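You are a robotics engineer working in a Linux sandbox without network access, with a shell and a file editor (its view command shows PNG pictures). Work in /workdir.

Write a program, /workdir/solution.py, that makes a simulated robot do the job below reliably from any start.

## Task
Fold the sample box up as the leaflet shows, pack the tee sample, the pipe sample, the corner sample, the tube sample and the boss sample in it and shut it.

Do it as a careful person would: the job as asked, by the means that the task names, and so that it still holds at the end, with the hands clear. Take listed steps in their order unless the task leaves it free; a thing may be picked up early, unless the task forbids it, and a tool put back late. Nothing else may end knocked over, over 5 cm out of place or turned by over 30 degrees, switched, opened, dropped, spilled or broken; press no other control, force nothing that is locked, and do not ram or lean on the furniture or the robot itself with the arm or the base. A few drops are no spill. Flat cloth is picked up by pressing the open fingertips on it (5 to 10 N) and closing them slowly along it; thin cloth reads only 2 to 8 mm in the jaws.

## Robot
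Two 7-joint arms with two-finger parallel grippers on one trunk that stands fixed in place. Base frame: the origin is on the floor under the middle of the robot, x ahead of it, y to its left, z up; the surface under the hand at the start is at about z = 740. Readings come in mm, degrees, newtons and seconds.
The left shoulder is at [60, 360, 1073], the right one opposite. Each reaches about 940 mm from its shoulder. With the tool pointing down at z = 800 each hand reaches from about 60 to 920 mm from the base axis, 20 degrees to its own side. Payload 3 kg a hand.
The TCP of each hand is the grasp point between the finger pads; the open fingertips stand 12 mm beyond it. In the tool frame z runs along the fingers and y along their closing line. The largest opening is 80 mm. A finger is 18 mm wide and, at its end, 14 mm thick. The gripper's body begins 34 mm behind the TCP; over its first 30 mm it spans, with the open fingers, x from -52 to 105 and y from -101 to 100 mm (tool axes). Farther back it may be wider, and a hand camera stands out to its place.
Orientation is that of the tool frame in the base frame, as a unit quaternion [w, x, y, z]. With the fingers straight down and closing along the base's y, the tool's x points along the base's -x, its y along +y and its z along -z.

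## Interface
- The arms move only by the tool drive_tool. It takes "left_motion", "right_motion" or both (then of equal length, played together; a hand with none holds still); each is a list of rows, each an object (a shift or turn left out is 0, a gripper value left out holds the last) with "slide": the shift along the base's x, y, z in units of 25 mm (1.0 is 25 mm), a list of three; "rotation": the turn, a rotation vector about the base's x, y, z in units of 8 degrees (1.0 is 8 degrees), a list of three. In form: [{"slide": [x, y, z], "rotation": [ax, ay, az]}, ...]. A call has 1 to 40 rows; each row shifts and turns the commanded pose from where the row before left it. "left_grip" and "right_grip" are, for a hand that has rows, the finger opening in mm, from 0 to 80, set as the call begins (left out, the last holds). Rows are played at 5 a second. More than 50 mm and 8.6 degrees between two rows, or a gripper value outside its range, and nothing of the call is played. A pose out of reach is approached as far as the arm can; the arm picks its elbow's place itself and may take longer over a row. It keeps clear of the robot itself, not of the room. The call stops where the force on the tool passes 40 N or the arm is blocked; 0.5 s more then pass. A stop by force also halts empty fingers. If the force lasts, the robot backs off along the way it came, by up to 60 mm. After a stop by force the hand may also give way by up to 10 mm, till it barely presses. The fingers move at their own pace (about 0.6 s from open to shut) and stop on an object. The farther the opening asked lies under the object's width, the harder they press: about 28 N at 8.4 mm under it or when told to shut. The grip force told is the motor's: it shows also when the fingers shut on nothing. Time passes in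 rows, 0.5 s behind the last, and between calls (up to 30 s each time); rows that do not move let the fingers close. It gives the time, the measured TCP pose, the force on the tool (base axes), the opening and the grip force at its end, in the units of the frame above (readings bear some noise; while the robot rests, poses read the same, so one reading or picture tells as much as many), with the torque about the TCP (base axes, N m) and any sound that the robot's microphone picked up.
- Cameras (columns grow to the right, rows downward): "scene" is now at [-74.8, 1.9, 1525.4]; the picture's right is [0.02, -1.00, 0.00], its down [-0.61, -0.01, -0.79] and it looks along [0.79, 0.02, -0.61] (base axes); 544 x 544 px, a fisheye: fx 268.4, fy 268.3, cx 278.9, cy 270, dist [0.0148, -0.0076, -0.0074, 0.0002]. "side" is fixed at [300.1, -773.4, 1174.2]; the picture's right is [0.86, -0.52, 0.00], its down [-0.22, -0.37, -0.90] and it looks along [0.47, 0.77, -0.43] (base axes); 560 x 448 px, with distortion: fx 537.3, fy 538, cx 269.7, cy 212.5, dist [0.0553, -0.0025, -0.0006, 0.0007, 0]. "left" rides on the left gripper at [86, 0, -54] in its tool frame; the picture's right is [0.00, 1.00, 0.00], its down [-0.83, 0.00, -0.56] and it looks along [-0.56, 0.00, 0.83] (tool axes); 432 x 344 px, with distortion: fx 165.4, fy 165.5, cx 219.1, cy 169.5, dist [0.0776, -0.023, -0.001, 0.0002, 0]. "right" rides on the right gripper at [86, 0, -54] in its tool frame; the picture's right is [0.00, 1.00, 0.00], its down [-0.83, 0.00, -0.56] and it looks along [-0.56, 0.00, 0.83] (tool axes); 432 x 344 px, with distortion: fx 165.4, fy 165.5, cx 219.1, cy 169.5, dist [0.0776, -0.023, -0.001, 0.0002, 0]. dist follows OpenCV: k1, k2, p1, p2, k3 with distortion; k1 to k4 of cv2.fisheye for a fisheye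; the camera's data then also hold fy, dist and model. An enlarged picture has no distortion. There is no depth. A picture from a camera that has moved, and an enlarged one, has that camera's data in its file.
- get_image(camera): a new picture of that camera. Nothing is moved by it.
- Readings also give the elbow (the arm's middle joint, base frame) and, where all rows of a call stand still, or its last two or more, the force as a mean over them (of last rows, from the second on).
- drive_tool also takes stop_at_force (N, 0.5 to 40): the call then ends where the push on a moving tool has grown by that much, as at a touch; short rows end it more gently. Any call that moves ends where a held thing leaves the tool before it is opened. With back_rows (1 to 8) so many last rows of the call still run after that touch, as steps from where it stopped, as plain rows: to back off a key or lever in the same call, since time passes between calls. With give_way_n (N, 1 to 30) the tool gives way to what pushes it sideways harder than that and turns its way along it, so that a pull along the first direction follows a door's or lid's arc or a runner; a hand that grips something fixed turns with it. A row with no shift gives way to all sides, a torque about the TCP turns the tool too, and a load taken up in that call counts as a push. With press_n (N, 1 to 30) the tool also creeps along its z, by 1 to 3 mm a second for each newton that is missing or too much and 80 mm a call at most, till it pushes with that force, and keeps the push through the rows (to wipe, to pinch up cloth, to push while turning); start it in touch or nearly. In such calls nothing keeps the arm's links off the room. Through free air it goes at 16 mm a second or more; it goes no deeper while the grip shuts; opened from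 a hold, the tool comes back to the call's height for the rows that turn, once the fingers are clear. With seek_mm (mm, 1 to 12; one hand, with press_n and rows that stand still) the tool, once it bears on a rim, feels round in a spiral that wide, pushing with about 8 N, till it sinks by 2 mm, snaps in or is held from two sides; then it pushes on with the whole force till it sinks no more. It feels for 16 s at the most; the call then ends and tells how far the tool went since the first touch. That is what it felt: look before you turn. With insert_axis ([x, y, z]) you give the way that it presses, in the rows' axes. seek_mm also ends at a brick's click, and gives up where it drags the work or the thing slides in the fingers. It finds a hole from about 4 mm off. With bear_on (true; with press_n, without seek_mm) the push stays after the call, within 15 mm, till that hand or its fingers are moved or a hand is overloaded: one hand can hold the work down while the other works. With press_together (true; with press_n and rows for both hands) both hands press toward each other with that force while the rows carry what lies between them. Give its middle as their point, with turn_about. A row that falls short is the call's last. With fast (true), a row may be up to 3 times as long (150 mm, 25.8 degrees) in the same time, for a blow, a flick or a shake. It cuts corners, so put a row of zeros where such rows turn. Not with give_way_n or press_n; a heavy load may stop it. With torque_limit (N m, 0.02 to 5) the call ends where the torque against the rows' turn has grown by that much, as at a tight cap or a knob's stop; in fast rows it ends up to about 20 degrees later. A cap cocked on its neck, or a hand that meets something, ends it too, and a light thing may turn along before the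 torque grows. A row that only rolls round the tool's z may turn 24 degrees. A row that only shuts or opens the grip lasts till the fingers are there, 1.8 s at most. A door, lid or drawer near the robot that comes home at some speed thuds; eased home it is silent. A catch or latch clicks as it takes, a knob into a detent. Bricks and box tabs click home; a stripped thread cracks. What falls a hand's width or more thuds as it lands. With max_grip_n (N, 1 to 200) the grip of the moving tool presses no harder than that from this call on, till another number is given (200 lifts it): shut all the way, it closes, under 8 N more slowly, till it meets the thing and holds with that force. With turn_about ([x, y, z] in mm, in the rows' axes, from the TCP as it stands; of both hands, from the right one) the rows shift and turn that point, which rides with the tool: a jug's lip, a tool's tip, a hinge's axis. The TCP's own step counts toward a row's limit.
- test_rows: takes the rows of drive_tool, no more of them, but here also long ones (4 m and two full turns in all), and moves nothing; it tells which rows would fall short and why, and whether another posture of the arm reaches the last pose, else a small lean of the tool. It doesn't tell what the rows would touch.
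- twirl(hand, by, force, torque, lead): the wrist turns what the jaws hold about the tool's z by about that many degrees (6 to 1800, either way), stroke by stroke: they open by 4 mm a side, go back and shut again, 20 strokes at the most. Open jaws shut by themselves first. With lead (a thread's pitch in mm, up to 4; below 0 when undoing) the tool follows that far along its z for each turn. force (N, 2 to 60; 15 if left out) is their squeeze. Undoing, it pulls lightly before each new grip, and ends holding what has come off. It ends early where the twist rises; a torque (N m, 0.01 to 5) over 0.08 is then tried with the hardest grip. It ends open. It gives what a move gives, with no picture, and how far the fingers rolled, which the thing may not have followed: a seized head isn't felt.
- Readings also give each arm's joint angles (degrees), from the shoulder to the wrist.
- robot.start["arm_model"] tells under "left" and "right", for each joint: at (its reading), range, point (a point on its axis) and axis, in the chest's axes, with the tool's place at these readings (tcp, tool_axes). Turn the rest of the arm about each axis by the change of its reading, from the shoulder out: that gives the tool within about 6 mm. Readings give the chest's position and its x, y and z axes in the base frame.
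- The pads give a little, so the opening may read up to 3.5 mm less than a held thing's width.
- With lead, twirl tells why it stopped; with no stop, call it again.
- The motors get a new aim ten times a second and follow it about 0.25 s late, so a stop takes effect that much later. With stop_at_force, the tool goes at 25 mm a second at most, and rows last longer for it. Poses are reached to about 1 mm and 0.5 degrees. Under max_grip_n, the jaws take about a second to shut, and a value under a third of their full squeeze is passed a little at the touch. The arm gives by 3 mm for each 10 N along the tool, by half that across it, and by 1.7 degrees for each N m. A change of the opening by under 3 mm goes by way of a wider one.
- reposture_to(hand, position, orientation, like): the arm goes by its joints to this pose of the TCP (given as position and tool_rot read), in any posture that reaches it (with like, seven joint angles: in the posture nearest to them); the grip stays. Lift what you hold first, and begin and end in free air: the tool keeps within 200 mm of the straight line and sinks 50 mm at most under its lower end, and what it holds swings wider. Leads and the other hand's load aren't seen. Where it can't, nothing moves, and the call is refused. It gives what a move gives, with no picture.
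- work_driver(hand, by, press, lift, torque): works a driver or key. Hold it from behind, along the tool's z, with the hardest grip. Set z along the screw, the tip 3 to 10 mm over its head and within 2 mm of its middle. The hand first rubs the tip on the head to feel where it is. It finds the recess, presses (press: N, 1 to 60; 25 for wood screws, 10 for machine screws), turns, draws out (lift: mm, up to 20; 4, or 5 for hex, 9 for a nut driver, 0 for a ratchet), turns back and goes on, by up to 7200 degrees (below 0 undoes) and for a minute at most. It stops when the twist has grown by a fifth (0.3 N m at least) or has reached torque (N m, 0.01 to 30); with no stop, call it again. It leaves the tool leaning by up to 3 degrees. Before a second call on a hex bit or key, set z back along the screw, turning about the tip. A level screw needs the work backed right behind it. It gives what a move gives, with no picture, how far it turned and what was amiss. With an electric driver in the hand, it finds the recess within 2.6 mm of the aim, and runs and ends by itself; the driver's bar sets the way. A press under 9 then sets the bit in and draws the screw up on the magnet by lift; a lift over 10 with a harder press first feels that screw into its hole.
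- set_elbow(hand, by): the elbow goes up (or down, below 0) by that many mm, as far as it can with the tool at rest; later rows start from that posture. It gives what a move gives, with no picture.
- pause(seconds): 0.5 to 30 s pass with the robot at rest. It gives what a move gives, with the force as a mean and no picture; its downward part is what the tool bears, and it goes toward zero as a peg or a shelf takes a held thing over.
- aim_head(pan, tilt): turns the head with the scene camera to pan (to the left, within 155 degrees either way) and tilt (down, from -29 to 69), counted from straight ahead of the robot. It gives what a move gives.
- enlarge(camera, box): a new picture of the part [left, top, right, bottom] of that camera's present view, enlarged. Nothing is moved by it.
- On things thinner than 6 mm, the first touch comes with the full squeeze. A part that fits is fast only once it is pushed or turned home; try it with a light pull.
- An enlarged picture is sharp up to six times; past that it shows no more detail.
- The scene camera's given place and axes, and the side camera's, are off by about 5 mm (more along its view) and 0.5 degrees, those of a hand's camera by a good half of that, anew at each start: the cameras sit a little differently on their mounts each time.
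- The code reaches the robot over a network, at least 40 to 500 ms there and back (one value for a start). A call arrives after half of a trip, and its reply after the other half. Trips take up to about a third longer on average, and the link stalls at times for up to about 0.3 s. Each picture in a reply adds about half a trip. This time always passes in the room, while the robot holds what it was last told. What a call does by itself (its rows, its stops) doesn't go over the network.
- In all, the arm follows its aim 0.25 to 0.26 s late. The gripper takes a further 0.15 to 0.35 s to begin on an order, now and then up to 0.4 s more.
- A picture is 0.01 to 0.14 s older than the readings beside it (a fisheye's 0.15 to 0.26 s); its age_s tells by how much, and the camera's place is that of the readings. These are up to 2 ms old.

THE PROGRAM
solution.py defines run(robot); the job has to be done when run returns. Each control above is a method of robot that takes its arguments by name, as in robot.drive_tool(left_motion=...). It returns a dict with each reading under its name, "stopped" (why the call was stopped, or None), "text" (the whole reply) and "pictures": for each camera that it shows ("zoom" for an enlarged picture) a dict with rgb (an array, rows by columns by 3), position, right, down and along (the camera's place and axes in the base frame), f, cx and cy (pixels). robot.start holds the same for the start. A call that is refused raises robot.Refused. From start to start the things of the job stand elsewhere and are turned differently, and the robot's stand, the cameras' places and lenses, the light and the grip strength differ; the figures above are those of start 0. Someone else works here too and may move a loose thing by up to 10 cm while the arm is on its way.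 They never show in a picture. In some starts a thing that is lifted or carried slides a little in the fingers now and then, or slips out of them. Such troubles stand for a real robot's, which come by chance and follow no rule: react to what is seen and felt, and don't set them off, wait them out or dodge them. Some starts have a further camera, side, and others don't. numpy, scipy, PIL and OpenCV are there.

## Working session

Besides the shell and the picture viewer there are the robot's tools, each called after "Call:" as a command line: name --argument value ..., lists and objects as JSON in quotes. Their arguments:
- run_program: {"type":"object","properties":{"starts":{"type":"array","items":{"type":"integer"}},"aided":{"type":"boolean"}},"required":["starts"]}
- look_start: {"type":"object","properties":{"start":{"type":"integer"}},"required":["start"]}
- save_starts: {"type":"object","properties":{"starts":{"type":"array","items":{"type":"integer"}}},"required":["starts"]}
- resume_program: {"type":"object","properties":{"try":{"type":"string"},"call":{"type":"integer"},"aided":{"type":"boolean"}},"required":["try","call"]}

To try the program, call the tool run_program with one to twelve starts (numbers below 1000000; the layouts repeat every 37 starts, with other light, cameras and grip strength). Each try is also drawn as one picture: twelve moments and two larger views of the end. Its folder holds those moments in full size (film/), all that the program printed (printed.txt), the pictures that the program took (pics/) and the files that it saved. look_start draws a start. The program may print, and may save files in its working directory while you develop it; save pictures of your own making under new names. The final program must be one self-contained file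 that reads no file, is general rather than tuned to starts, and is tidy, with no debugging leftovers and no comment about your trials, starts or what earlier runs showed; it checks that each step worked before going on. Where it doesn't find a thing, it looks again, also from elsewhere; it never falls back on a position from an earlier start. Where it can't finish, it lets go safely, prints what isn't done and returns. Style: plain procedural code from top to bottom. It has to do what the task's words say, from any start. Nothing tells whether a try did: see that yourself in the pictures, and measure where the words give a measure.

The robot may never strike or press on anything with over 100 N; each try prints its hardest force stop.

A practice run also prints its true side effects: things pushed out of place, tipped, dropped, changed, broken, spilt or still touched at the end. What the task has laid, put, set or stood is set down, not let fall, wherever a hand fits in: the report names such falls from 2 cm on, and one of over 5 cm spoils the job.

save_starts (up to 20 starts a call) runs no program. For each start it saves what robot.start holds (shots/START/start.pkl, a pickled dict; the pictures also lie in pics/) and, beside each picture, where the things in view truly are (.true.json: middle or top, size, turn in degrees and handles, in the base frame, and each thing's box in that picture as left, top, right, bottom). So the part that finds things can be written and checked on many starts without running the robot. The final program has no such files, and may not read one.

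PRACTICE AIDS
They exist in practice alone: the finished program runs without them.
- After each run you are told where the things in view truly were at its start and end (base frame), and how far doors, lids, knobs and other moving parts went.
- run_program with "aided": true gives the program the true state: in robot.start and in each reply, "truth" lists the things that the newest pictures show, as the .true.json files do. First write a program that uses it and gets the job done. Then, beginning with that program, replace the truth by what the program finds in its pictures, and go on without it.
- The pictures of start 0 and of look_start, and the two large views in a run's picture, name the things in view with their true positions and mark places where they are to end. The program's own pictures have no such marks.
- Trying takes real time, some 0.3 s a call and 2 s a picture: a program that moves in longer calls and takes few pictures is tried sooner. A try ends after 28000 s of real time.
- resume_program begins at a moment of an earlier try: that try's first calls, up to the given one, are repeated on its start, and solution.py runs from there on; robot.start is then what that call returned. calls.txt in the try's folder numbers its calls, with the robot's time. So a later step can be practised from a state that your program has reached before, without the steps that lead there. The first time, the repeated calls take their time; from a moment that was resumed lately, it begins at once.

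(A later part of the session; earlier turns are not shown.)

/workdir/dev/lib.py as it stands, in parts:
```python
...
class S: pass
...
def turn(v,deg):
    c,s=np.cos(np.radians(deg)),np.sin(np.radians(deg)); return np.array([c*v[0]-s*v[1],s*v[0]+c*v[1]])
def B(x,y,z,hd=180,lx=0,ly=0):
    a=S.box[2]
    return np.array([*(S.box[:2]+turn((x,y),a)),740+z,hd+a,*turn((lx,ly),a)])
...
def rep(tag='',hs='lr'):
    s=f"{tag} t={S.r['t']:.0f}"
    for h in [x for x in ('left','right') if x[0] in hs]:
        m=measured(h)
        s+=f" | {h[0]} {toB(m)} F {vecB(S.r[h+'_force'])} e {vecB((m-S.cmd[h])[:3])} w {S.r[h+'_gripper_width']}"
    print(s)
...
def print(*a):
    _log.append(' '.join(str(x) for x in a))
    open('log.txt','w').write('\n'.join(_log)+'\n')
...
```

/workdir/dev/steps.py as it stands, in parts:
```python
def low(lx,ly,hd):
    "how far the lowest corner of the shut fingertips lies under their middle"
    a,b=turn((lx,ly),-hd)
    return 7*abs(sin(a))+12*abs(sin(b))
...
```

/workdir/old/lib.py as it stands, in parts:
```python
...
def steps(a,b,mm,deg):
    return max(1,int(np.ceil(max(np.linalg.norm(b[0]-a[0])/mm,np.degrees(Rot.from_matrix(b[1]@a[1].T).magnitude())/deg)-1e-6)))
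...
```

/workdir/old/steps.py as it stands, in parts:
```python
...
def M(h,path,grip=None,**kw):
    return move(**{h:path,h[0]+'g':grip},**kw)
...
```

View /workdir/pics/s.png

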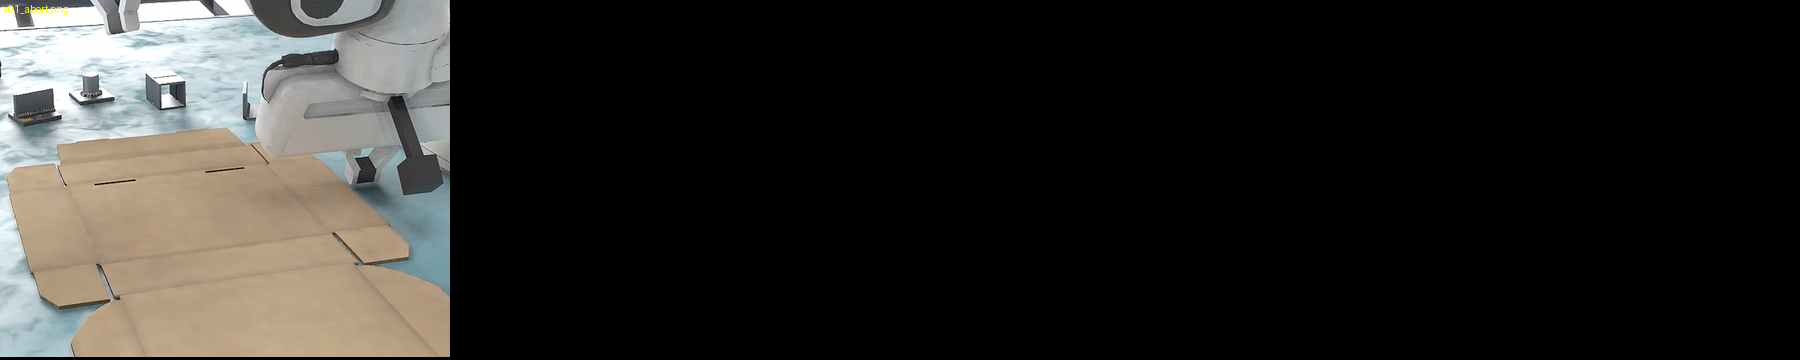

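```bash
cd /workdir && ls && ls dev old && cat mk.sh && cat dev/lib.py
```

```text
dev
layouts.pkl
mk.sh
old
pics
runs
sheet.py
shots
solution.py
start0
t1.py
t2.py
t3.py
t4.py
dev:
e1.py
e2.py
e3.py
e4.py
e5.py
e6.py
e7.py
e8.py
lib.py
steps.py

old:
e1.py
e2.py
e3.py
e4.py
lib.py
steps.py
#!/bin/bash
cd /workdir; cat dev/lib.py dev/steps.py dev/$1.py > solution.py
import numpy as np, cv2, pickle
from scipy.spatial.transform import Rotation as Rot
from PIL import Image
np.set_printoptions(precision=1,suppress=True,linewidth=200)
class S: pass
class Abort(Exception): pass
DOWN=np.diag([1.,-1,-1])
HEADING_MID={'left':110.,'right':240.}
def rot(p):
    return Rot.from_rotvec([-p[5],p[4],0],degrees=True).as_matrix()@Rot.from_euler('z',p[3],degrees=True).as_matrix()@DOWN
def tcp(p):
    R=rot(p); return np.array(p[:3])-12*R[:,2],R
def measured(h,near=None):
    q=S.r[h+'_tool_rot']; R=Rot.from_quat([q[1],q[2],q[3],q[0]]).as_matrix()
    up=-R[:,2]; s=np.hypot(*up[:2]); l=up[:2]*np.degrees(np.arctan2(s,up[2]))/max(s,1e-9)
    x=Rot.from_rotvec([l[1],-l[0],0],degrees=True).apply(R[:,0]); hd=np.degrees(np.arctan2(x[1],x[0]))
    near=S.cmd[h][3] if near is None else near
    return np.array([*(np.array(S.r[h+'_position'])+12*R[:,2]),near+(hd-near+180)%360-180,*l])
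def init(robot):
    S.robot=robot; S.r=robot.start; S.n=0; S.T={}
    S.cmd={h:measured(h,HEADING_MID[h]) for h in ('left','right')}
    S.pics=dict(robot.start.get('pictures') or {})
    note_truth(robot.start)
    if 'side' not in S.pics:
        r=robot.get_image(camera='side'); S.pics['side']=r['pictures']['side']; note_truth(r)
def things(r):
    t=r.get('truth') or []
    return t.get('things',t) if isinstance(t,dict) else t
def note_truth(r):
    for x in things(r): S.T[x['name'].replace('sample box ','')]=x
    if 'sample box' in S.T:
        b=S.T['sample box']; S.box=np.array([b['centre'][0],b['centre'][1],(b['yaw'])%360-180.])
def turn(v,deg):
    c,s=np.cos(np.radians(deg)),np.sin(np.radians(deg)); return np.array([c*v[0]-s*v[1],s*v[0]+c*v[1]])
def B(x,y,z,hd=180,lx=0,ly=0):
    a=S.box[2]
    return np.array([*(S.box[:2]+turn((x,y),a)),740+z,hd+a,*turn((lx,ly),a)])
def toB(p): return np.array([*turn(np.array(p[:2])-S.box[:2],-S.box[2]),p[2]-740])
def vecB(f): return np.array([*turn(f,-S.box[2]),f[2]])
def nsteps(a,b,mm,deg):
    d=b-a
    ang=np.linalg.norm(d[3:])
    return max(1,int(np.ceil(max((np.linalg.norm(d[:3])+.21*np.hypot(*d[4:]))/mm,ang/deg)-1e-6)))
def go(left=None,right=None,mm=40,deg=8,lg=None,rg=None,hold=0,soft=False,**kw):
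    paths={h:(p if isinstance(p,list) else [p]) for h,p in (('left',left),('right',right)) if p is not None}
    n=max(len(p) for p in paths.values())
    rows={h:[] for h in paths}; cur={h:S.cmd[h] for h in paths}
    for i in range(n):
        nxt={h:paths[h][min(i,len(paths[h])-1)] for h in paths}
        k=max(nsteps(cur[h],nxt[h],mm,deg) for h in paths)
        for h in paths:
            q=[tcp(cur[h]+(nxt[h]-cur[h])*j/k) for j in range(k+1)]
            rows[h]+=[{'slide':((b[0]-a[0])/25).tolist(),'rotation':(Rot.from_matrix(b[1]@a[1].T).as_rotvec(degrees=True)/8).tolist()} for a,b in zip(q,q[1:])]
        cur=nxt
    for h in paths: rows[h]+=[{'slide':[0,0,0]}]*hold
    N=len(rows[h])
    for i in range(0,N,40):
        args={h+'_motion':rows[h][i:i+40] for h in paths}
        if lg is not None: args['left_grip']=lg
        if rg is not None: args['right_grip']=rg
        S.r=S.robot.drive_tool(**args,**kw)
        extra=[l for l in S.r['text'].split('\n') if not l.startswith(('t:','left_','right_','chest','head','stopped','stops so')) and 'joints allow' not in l]
        if extra: print('  text:',' | '.join(extra)[:400])
        if 'out of reach' in S.r['text']: raise Abort('reach')
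        if S.r['stopped']: break
    for h in paths:
        S.cmd[h]=cur[h]
        if S.r['stopped'] or 'press_n' in kw: S.cmd[h]=measured(h)
    if S.r['stopped']:
        print('  stopped:',S.r['stopped'][:90])
        for h in S.cmd:
            if h not in paths and np.linalg.norm(S.r[h+'_force'])<10 and np.linalg.norm((measured(h)-S.cmd[h])[:3])>5: S.cmd[h]=measured(h)
        if not soft: raise Abort('stopped')
    return S.r
def M(h,path,grip=None,**kw):
    return go(**{h:path,h[0]+'g':grip},**kw)
def up(h,z=90,grip=None,**kw):
    p=S.cmd[h].copy(); p[2]=740+z; M(h,p,grip,**kw)
def rep(tag='',hs='lr'):
    s=f"{tag} t={S.r['t']:.0f}"
    for h in [x for x in ('left','right') if x[0] in hs]:
        m=measured(h)
        s+=f" | {h[0]} {toB(m)} F {vecB(S.r[h+'_force'])} e {vecB((m-S.cmd[h])[:3])} w {S.r[h+'_gripper_width']}"
    print(s)
def project(pic,X):
    X=np.atleast_2d(X)-pic['position']; x=X@pic['right']; y=X@pic['down']; z=X@pic['along']
    d=pic.get('dist'); 
    if pic.get('model')=='fisheye':
        r=np.hypot(x,y); t=np.arctan2(r,z); td=t*(1+d[0]*t**2+d[1]*t**4+d[2]*t**6+d[3]*t**8); a=x*td/np.maximum(r,1e-9); b=y*td/np.maximum(r,1e-9)
    else:
        a=x/z; b=y/z
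        if d is not None:
            r2=a*a+b*b; k=1+d[0]*r2+d[1]*r2**2+d[4]*r2**3
            a,b=a*k+2*d[2]*a*b+d[3]*(r2+2*a*a),b*k+d[2]*(r2+2*b*b)+2*d[3]*a*b
    return np.column_stack([pic['f']*a+pic['cx'],pic.get('fy',pic['f'])*b+pic['cy']])
def zoom(cam,pts,name=None):
    uv=project(S.pics[cam],np.array(pts))
    h,w={'side':(448,560),'scene':(544,544)}[cam]
    box=[int(max(0,uv[:,0].min())),int(max(0,uv[:,1].min())),int(min(w,uv[:,0].max())),int(min(h,uv[:,1].max()))]
    r=S.robot.enlarge(camera=cam,box=box)
    if name: Image.fromarray(r['pictures']['zoom']['rgb']).save(name+'.png')
    return r
def look(tag,cam='side',lim=(-130,130,-190,190,0,130),update=False):
    S.n+=1
    r=zoom(cam,[B(u,v,z)[:3] for u in lim[:2] for v in lim[2:4] for z in lim[4:]],f'v{S.n:02d}_{tag}')
    t=things(r)
    print(f'  [{S.n} {tag}]',' '.join(f"{''.join(w[0] for w in x['name'].split()[2:])}={x['now']:.0f}" for x in sorted(t,key=lambda x:x['name']) if 'now' in x),*[f"box {toB(x['centre'])} yaw {x['yaw']%360-180-S.box[2]:.0f} tilt {x['tilt']}" for x in t if x['name']=='sample box'])
    if update: note_truth(r)
    return r
_log=[]
def print(*a):
    _log.append(' '.join(str(x) for x in a))
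    open('log.txt','w').write('\n'.join(_log)+'\n')
def run(robot):
    init(robot)
    try: main()
    except Abort as e: print('ABORT',e); look('abort')
sin=lambda a: np.sin(np.radians(a))
cos=lambda a: np.cos(np.radians(a))
```

```bash
cd /workdir && cat dev/steps.py dev/e7.py && cat sheet.py && nproc && free -g
```

```text
def low(lx,ly,hd):
    "how far the lowest corner of the shut fingertips lies under their middle"
    a,b=turn((lx,ly),-hd)
    return 7*abs(sin(a))+12*abs(sin(b))
def press(h,x,y,hd,lx,ly,force=24,grip=0,z0=3):
    z=z0+.3+low(lx,ly,hd)
    M(h,[B(x,y,90,hd,lx,ly)],grip)
    M(h,[B(x,y,z+3,hd,lx,ly)],hold=1)
    M(h,[B(x,y,z-2,hd,lx,ly)],mm=1)
    M(h,[B(x,y,z-force/2.2,hd,lx,ly)],mm=2,hold=2); rep('hold',h[0])
def fold_side(s,end=146):
    h='right'; L=51.5
    def Q(u,z,y=20,ly=-18): return B(s*(91.5+u+12.5),y,z+low(0,ly,270),270,0,ly)
    M(h,[Q(L+7,90),Q(L+4,3.5)],0,hold=1)
    while M(h,[Q(L+4,-2.5)],mm=.5,soft=True)['stopped']: pass
    rep('table',h[0])
    press('left',-s*32,55,90-90*s,-6*s,20,force=30)
    p=S.cmd['left'].copy(); p[:2]+=turn((1*s,0),S.box[2]); M('left',p)
    M(h,[Q(L-4,-2.5)],mm=1); rep('push')
    F=s*vecB(S.r['right_force'])[0]; o=4+np.clip((10-F)/2.2,0,4)
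    def A(a,lag=2):
        k=np.clip((a-48)/40,0,1); y=20-78*k
        if a<=44: return Q(L*cos(a)+1.5*sin(a)-np.interp(a,[16,44],[o,3]),L*sin(a)-1,y)
        if a<=90: return Q(L*cos(a)+1.5*sin(a)-lag,35+(a-44)/23,y)
        return Q(38*cos(a)+1.5*sin(a)-lag*sin(a),1.5+38*sin(a)-1.5*cos(a)+lag*cos(a),y)
    M(h,[Q(L-o,-2.5)]*2+[A(t) for t in (6,13,20,26,32,38,44)],mm=10); rep('lift')
    M(h,[A(x) for x in list(range(48,end,4))+[end]],mm=14,hold=2); rep('over'); look('over')
    M(h,[A(x,0) for x in range(end,89,-10)]+[Q(25,38,-58),Q(30,100,-100)],mm=15)
    go(left=B(-s*30,65,100,90-90*s,0,15))
    go(left=B(-30,200,130,90,0,10))
def move_blank(s,goal,y=0):
    h='right'
    M(h,[B(s*96,y,100,270),B(s*96,y,32,270)],60,mm=25)
    M(h,B(s*91.5,y,32,270),0,hold=5); rep('pinched','r'); look('pinched')
    a=S.box.copy(); goal=np.array(goal,float); path=[]
    for k in np.linspace(0,1,12)[1:]:
        S.box=a+(goal-a)*k; path.append(B(s*91.5,y,32,270))
    M(h,path,mm=15,deg=4,hold=2); rep('moved','r')
    M(h,B(s*93,y,32,270),40,hold=3); up(h,100); look('moved',update=True)
def twist_ear(s,e,end=145,h='right'):
    "s: sign of x, e: sign of y"
    r=42
    def Q(a,z=30,r=r):
        hd=90*e+s*e*a
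        return B(s*91.5+r*cos(hd),e*78.2+r*sin(hd),z,hd+{(1,-1):360,(-1,-1):180,(1,1):0,(-1,1):180}[s,e]+(0 if (s,e)!=(1,1) else 0))
    M(h,[Q(0,100)],60); M(h,Q(0),mm=25)
    M(h,Q(0),0,hold=4); rep('ear','r')
    M(h,[Q(a) for a in list(range(5,end,5))+[end]],hold=2); rep('twist'); print('   torque',S.r[h+'_wrist_torque']); look('twist')
    M(h,[Q(a) for a in range(end-10,84,-10)]+[Q(85)])
    M(h,Q(85),30,hold=3); up(h,100); look('ear',update=True)
def main():
    fold_side(1); look('far',update=True)
    move_blank(1,(500,-230,0))
    fold_side(-1); look('near',update=True)
    M('right',B(0,-120,110,270))
    press('left',0,170,90,0,18,force=20)
    twist_ear(1,-1)
    twist_ear(-1,-1)
    up('left',120); look('end')
import sys,glob,os
from PIL import Image,ImageDraw
# sheet.py pattern [cols] [width] [rundir]
d=sys.argv[4] if len(sys.argv)>4 else sorted(glob.glob('/workdir/runs/*'),key=os.path.getmtime)[-1]
fs=[]
for p in sys.argv[1].split(','): fs+=sorted(glob.glob(d+'/'+p))
cols=int(sys.argv[2]) if len(sys.argv)>2 else 3; w=int(sys.argv[3]) if len(sys.argv)>3 else 480
h=int(w*.8); rows=(len(fs)+cols-1)//cols
W=Image.new('RGB',(cols*w,rows*h))
for i,f in enumerate(fs):
    im=Image.open(f).convert('RGB'); k=min(w/im.width,h/im.height); im=im.resize((int(im.width*k),int(im.height*k)),Image.LANCZOS).point(lambda v:255*(v/255)**.75)
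    ImageDraw.Draw(im).text((3,3),os.path.basename(f),fill=(255,255,0))
    W.paste(im,((i%cols)*w,(i//cols)*h))
W.save('/workdir/pics/s.png'); print(d,len(fs))
2
               total        used        free      shared  buff/cache   available
Mem:               3           0           3           0           0           3
Swap:              0           0           0
```

View /workdir/pics/steps0.png

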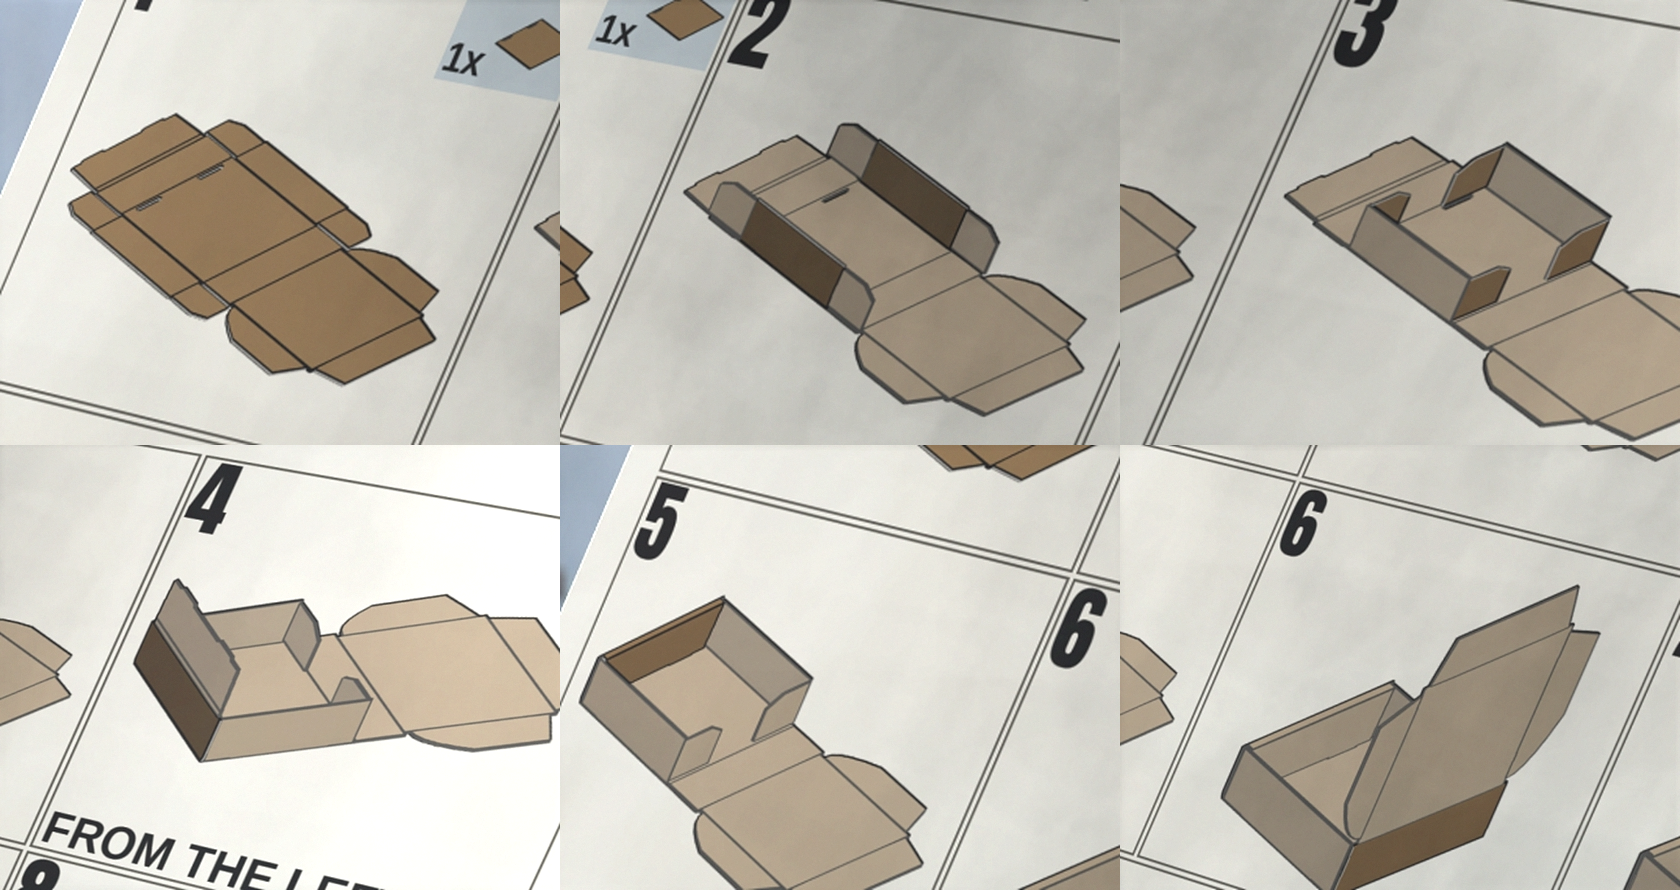

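View /workdir/pics/steps1.png

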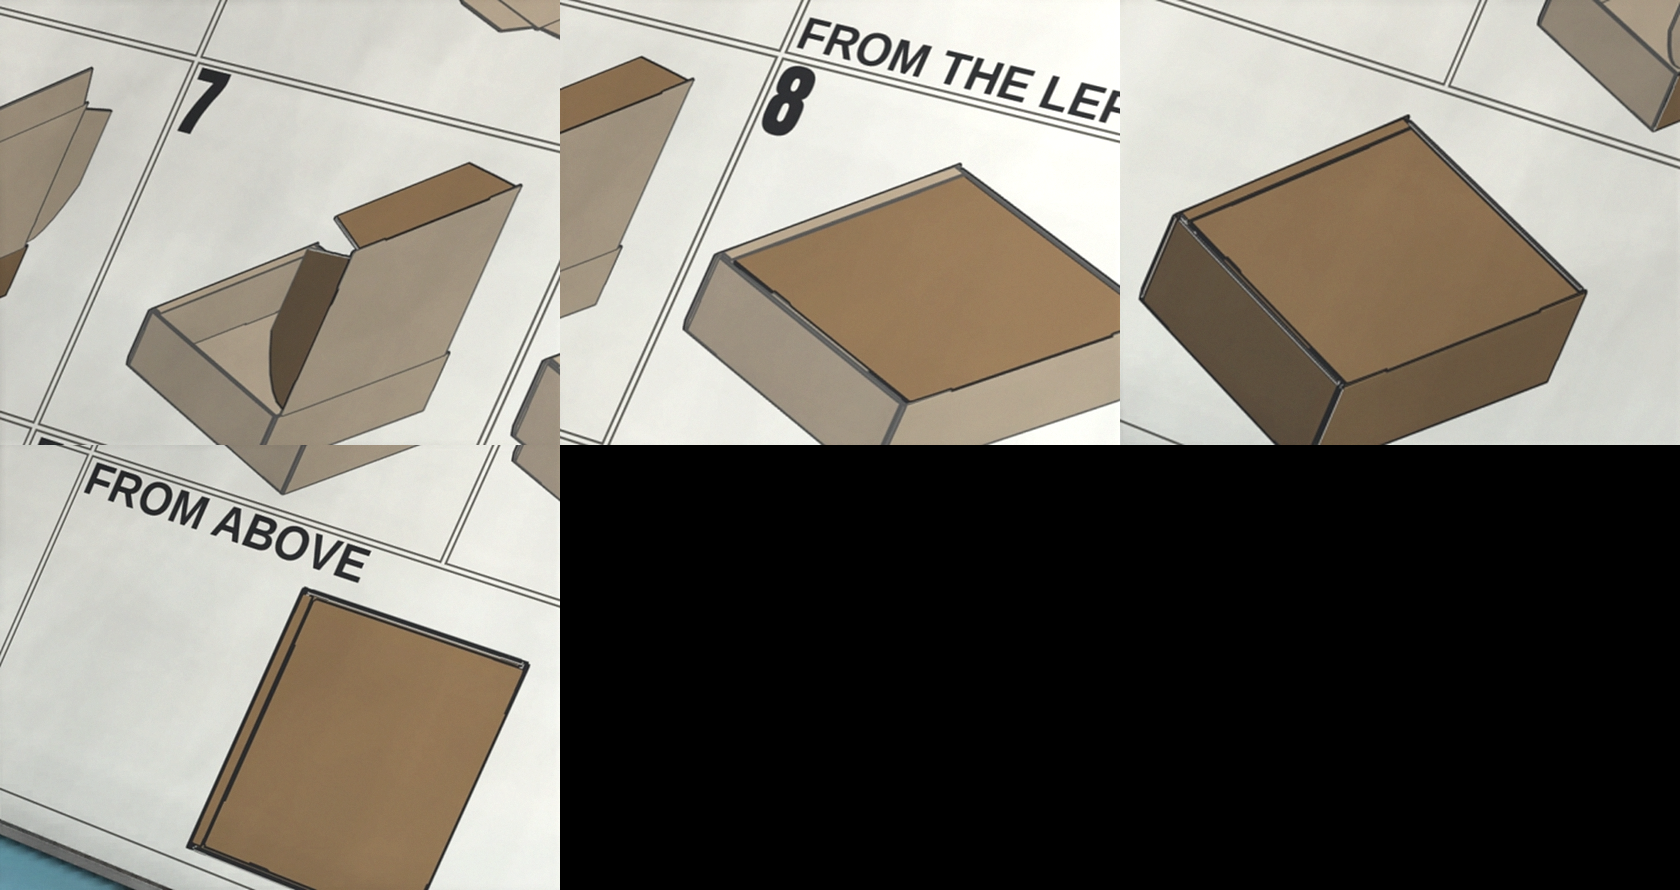

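```bash
cd /workdir && python3 -c "
import pickle,numpy as np
np.set_printoptions(precision=0,suppress=True,linewidth=200)
L=pickle.load(open('layouts.pkl','rb'))
print(type(L))
for i,l in (L.items() if isinstance(L,dict) else enumerate(L)):
    print(i,*[np.round(np.array(v)[...,:2] if np.ndim(v)>0 else v).astype(int).tolist() for v in (l.values() if isinstance(l,dict) else l) if not isinstance(v,dict)], *[[np.round(x[:2]).astype(int).tolist() for x in v.values()] for v in (l.values() if isinstance(l,dict) else l) if isinstance(v,dict)])
" ; ls shots/10 shots/10/pics; python3 -c "
import json,glob
f=sorted(glob.glob('/workdir/shots/10/pics/*scene*.true.json'))[0]
d=json.load(open(f))
t=d['things'] if isinstance(d,dict) else d
for x in t: print(json.dumps(x)[:330])
"; cat dev/e8.py
```

```text
<class 'dict'>
0 490 [[576, 105], [629, 189], [736, 311], [830, 137], [748, 146]] [706, -92] 170
1 352 [[543, 31], [542, 239], [421, 83], [744, -72], [622, 95]] [530, -255] -150
2 400 [[695, 250], [737, 113], [636, 353], [458, 249], [534, 204]] [638, -89] -173
3 400 [[511, 68], [721, 168], [592, 18], [435, 1], [642, 137]] [625, -304] -179
4 400 [[595, 140], [737, 60], [826, 79], [678, 182], [563, 221]] [579, -86] -168
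5 400 [[467, 293], [635, 157], [689, 85], [441, 49], [493, 128]] [588, -163] 149
6 397 [[468, 93], [606, 371], [540, 196], [458, 171], [605, 212]] [601, -142] -25
7 508 [[683, 40], [817, 3], [828, 136], [630, 150], [741, 129]] [716, -190] 160
8 460 [[569, 293], [870, 105], [801, 279], [731, 193], [598, 130]] [617, -108] -152
9 397 [[755, 213], [716, 54], [483, 185], [535, 87], [554, 163]] [546, -191] -162
10 352 [[473, 99], [426, 270], [703, 52], [616, 116], [539, 154]] [580, -180] -178
11 499 [[593, 220], [604, 100], [726, 157], [789, 94], [590, 329]] [663, -128] -169
12 412 [[617, 182], [503, 157], [608, 102], [712, 199], [488, 276]] [548, -118] -177
13 493 [[880, 72], [562, 97], [676, 116], [753, 271], [873, 242]] [682, -104] 173
14 442 [[718, 178], [811, 135], [529, 205], [751, 275], [593, 268]] [587, -118] -162
15 454 [[595, 211], [513, 77], [669, 79], [685, 195], [826, 100]] [663, -192] 141
16 454 [[677, 309], [850, 211], [562, 132], [729, 175], [792, 286]] [683, -81] 179
17 502 [[773, 227], [550, 197], [566, 82], [635, 238], [895, 109]] [707, -117] 172
18 394 [[737, 184], [447, 175], [764, 31], [559, 180], [663, 248]] [605, -190] -176
19 454 [[603, -13], [512, 22], [730, 76], [575, 93], [760, 2]] [682, -243] -174
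20 406 [[737, -18], [576, 127], [482, 172], [768, 178], [455, 17]] [580, -202] 153
21 400 [[794, 65], [499, 87], [716, 203], [694, 47], [469, 158]] [646, -227] 168
22 442 [[645, 32], [745, 98], [749, -17], [528, -20], [828, 70]] [687, -266] 155
23 397 [[628, 46], [621, 174], [715, 83], [483, 176], [518, 51]] [644, -185] -166
24 442 [[619, 171], [501, 83], [841, 168], [710, 77], [658, 259]] [630, -190] -147
25 493 [[648, 286], [800, 213], [872, 30], [599, -2], [726, 242]] [675, -276] -152
26 343 [[399, 79], [522, 0], [558, 133], [406, -49], [653, -4]] [644, -242] -159
27 493 [[825, 211], [540, 134], [893, 155], [566, 206], [671, 202]] [655, -172] -2
28 364 [[478, -8], [628, 150], [523, 150], [692, 196], [561, 34]] [553, -264] 169
29 400 [[785, 103], [651, 98], [717, 198], [496, 219], [483, 128]] [620, -215] 171
30 352 [[481, 235], [683, 125], [427, 132], [561, 145], [455, 66]] [667, -138] -171
31 415 [[531, 254], [486, 131], [684, 352], [766, 140], [660, 138]] [551, -154] -173
32 403 [[604, 287], [519, 273], [717, 174], [704, 262], [795, 296]] [544, -64] -162
33 403 [[666, 213], [497, 138], [618, 317], [743, 85], [532, 296]] [671, -164] 148
34 397 [[630, 87], [477, 121], [580, 154], [774, 32], [676, 0]] [615, -236] 178
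35 394 [[597, 84], [726, 21], [466, 25], [599, 235], [751, 101]] [640, -252] 179
36 493 [[646, 120], [660, 238], [589, 200], [652, 307], [738, 118]] [698, -105] 174
shots/10:
pics
start.pkl

shots/10/pics:
000_left.json
000_left.png
000_left.true.json
000_right.json
000_right.png
000_right.true.json
000_scene.json
000_scene.png
000_scene.true.json
000_side.json
000_side.png
000_side.true.json
{"name": "sample box", "centre": [580.0, -180.0, 741.0], "size": [183.0, 163.0, 3.0], "yaw": -178.0, "tilt": 0, "foot_top_z": [740.0, 743.0], "box": [392, 241, 437, 294]}
{"name": "tee sample", "centre": [473.0, 99.0, 755.0], "size": [44.0, 38.0, 30.0], "yaw": 21.0, "tilt": 0, "foot_top_z": [740.0, 770.0], "box": [334, 247, 344, 262]}
{"name": "sample box inside", "top": [580.0, -182.0, 743.0], "size": [156.0, 126.0], "yaw": -178.0}
{"name": "pipe sample", "centre": [426.0, 270.0, 755.0], "size": [42.0, 42.0, 30.0], "yaw": 73.0, "tilt": 0, "foot_top_z": [740.0, 770.0], "box": [284, 238, 297, 252]}
{"name": "corner sample", "centre": [703.0, 52.0, 755.0], "size": [44.0, 32.0, 30.0], "yaw": 73.0, "tilt": 0, "foot_top_z": [740.0, 770.0], "box": [363, 214, 376, 226]}
{"name": "tube sample", "centre": [616.0, 116.0, 755.0], "size": [46.0, 30.0, 30.0], "yaw": -82.0, "tilt": 0, "foot_top_z": [740.0, 770.0], "box": [342, 220, 355, 234]}
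{"name": "boss sample", "centre": [539.0, 154.0, 754.0], "size": [40.0, 40.0, 28.0], "yaw": 12.0, "tilt": 0, "foot_top_z": [740.0, 768.0], "box": [326, 232, 337, 243]}
{"name": "sample box right side", "centre": [463.0, -185.0, 741.0], "moves": "turns", "axis": [-0.04, 1.0, 0.0], "pivot": [488.0, -184.0, 741.0], "now": 0.0, "shut_open": [90.0, 0.0], "box": [389, 277, 432, 308]}
{"name": "sample box right back ear", "centre": [468.0, -292.0, 741.0], "handles": [[473.0, -314.0, 741.0]], "moves": "turns", "axis": [-1.0, -0.04, 0.0], "pivot": [466.0, -264.0, 741.0], "now": 0.0, "shut_open": [90.0, 0.0], "box": [429, 294, 445, 310]}
{"name": "sample box right front ear", "centre": [458.0, -78.0, 741.0], "handles": [[462.0, -55.0, 741.0]], "moves": "turns", "axis": [1.0, 0.04, 0.0], "pivot": [459.0, -107.0, 741.0], "now": -0.0, "shut_open": [90.0, 0.0], "box": [375, 271, 392, 289]}
{"name": "sample box back wall", "centre": [584.0, -288.0, 741.0], "moves": "turns", "axis": [-1.0, -0.04, 0.0], "pivot": [583.0, -262.0, 741.0], "now": -0.0, "shut_open": [90.0, 0.0], "box": [431, 256, 448, 300]}
{"name": "sample box front wall", "centre": [575.0, -73.0, 741.0], "moves": "turns", "axis": [1.0, 0.04, 0.0], "pivot": [576.0, -99.0, 741.0], "now": -0.0, "shut_open": [90.0, 0.0], "box": [378, 235, 401, 277]}
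{"name": "sample box wall top", "centre": [574.0, -44.0, 741.0], "moves": "turns", "axis": [1.0, 0.04, 0.0], "pivot": [574.0, -48.0, 741.0], "now": -0.0, "shut_open": [90.0, 0.0], "box": [376, 235, 389, 271]}
{"name": "sample box inner wall", "centre": [573.0, -16.0, 741.0], "handles": [[572.0, 1.0, 741.0]], "moves": "turns", "axis": [1.0, 0.04, 0.0], "pivot": [574.0, -41.0, 741.0], "now": -0.0, "shut_open": [90.0, 0.0], "box": [364, 231, 388, 270]}
{"name": "sample box left side", "centre": [697.0, -175.0, 741.0], "moves": "turns", "axis": [0.04, -1.0, 0.0], "pivot": [671.0, -177.0, 741.0], "now": 0.0, "shut_open": [90.0, 0.0], "box": [401, 233, 437, 256]}
{"name": "sample box right lid wing", "centre": [482.0, -397.0, 741.0], "handles": [[468.0, -410.0, 741.0]], "moves": "turns", "axis": [-0.04, 1.0, 0.0], "pivot": [502.0, -393.0, 741.0], "now": 0.0, "shut_open": [90.0, 0.0], "box": [443, 296, 476, 324]}
def main():
    h='right'; L=51.5; s=1
    M(h,B(s*165,-60,100,270),0)
    press('left',-50,65,0,-6,20,force=34)
    for face in ('back','pad'):
        def Q(u,z,y=-35):
            if face=='back': return B(91.5+u+12.5,y,z,270)
            return B(91.5+u-30,y,z+30*sin(5)+.5,270,5,0)
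        M(h,[Q(L+5,30)],0 if face=='back' else 60,hold=2)
        M(h,[Q(L+5,3)],hold=1)
        for z in (-1.5,1,2):
            M(h,[Q(L+4,-1.5)],mm=1,hold=1); rep('  table','r')
            M(h,[Q(L+4,z),Q(L-3.5,z)],mm=1,hold=2); rep(f'{face} {z}','r')
            if z==1:
                M(h,[Q(L-3.5,z,-45)],mm=1); rep('  slide','r')
                M(h,[Q(L-3.5,z,-35)],mm=1); rep('  slide','r')
            M(h,[Q(L*cos(a)-3.5,z+L*sin(a)) for a in (3,6,9,12,15)],mm=3,hold=1); rep('  lift','r'); look(face,lim=(110,180,-70,0,0,45),update=True)
            M(h,[Q(L+5,14),Q(L+5,3)],hold=1)
    up('left',120)
```

View /workdir/start0/pics/000_side.png

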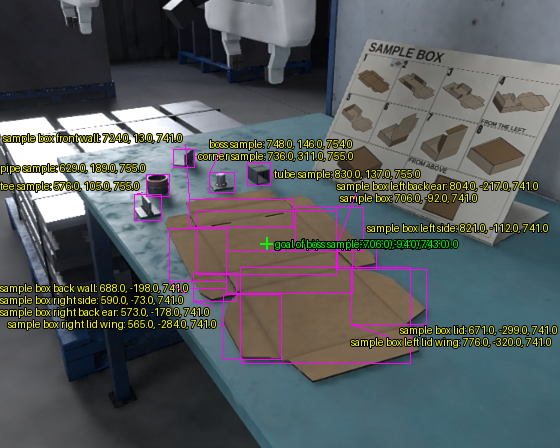

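```bash
cd /workdir && python3 - <<'E'
s=open('dev/steps.py').read()
a=s.index('def press'); b=s.index("    M(h,[Q(L-4,-2.5)],mm=1); rep('push')")
s=s[:a]+'''def hover(h,x,y,hd,lx,ly,grip=0,z0=3):
    z=z0+.3+low(lx,ly,hd)
    M(h,[B(x,y,90,hd,lx,ly)],grip)
    M(h,[B(x,y,z+3,hd,lx,ly)],hold=1)
def bear(h,force=24):
    p=S.cmd[h].copy(); p[2]-=5
    M(h,p,mm=1); p=p.copy(); p[2]-=force/2.2-2
    M(h,p,mm=2,hold=2); rep('hold',h[0])
def press(h,x,y,hd,lx,ly,force=24,grip=0,z0=3):
    hover(h,x,y,hd,lx,ly,grip,z0); bear(h,force)
def fold_side(s,end=146):
    h='right'; L=51.5
    def Q(u,z,y=20,ly=-18): return B(s*(91.5+u+12.5),y,z+low(0,ly,270),270,0,ly)
    M(h,[Q(L+7,100,-80)],0)
    hover('left',-s*32,55,90-90*s,-6*s,20)
    M(h,[Q(L+7,30,-40),Q(L+4,3.5)],0,hold=1)
    while M(h,[Q(L+4,-2.5)],mm=.5,soft=True)['stopped']: pass
    rep('table',h[0])
    bear('left',30)
    p=S.cmd['left'].copy(); p[:2]+=turn((1*s,0),S.box[2]); M('left',p)
'''+s[b:]
open('dev/steps.py','w').write(s)
E
./mk.sh e7
```

```text
(no output)
```

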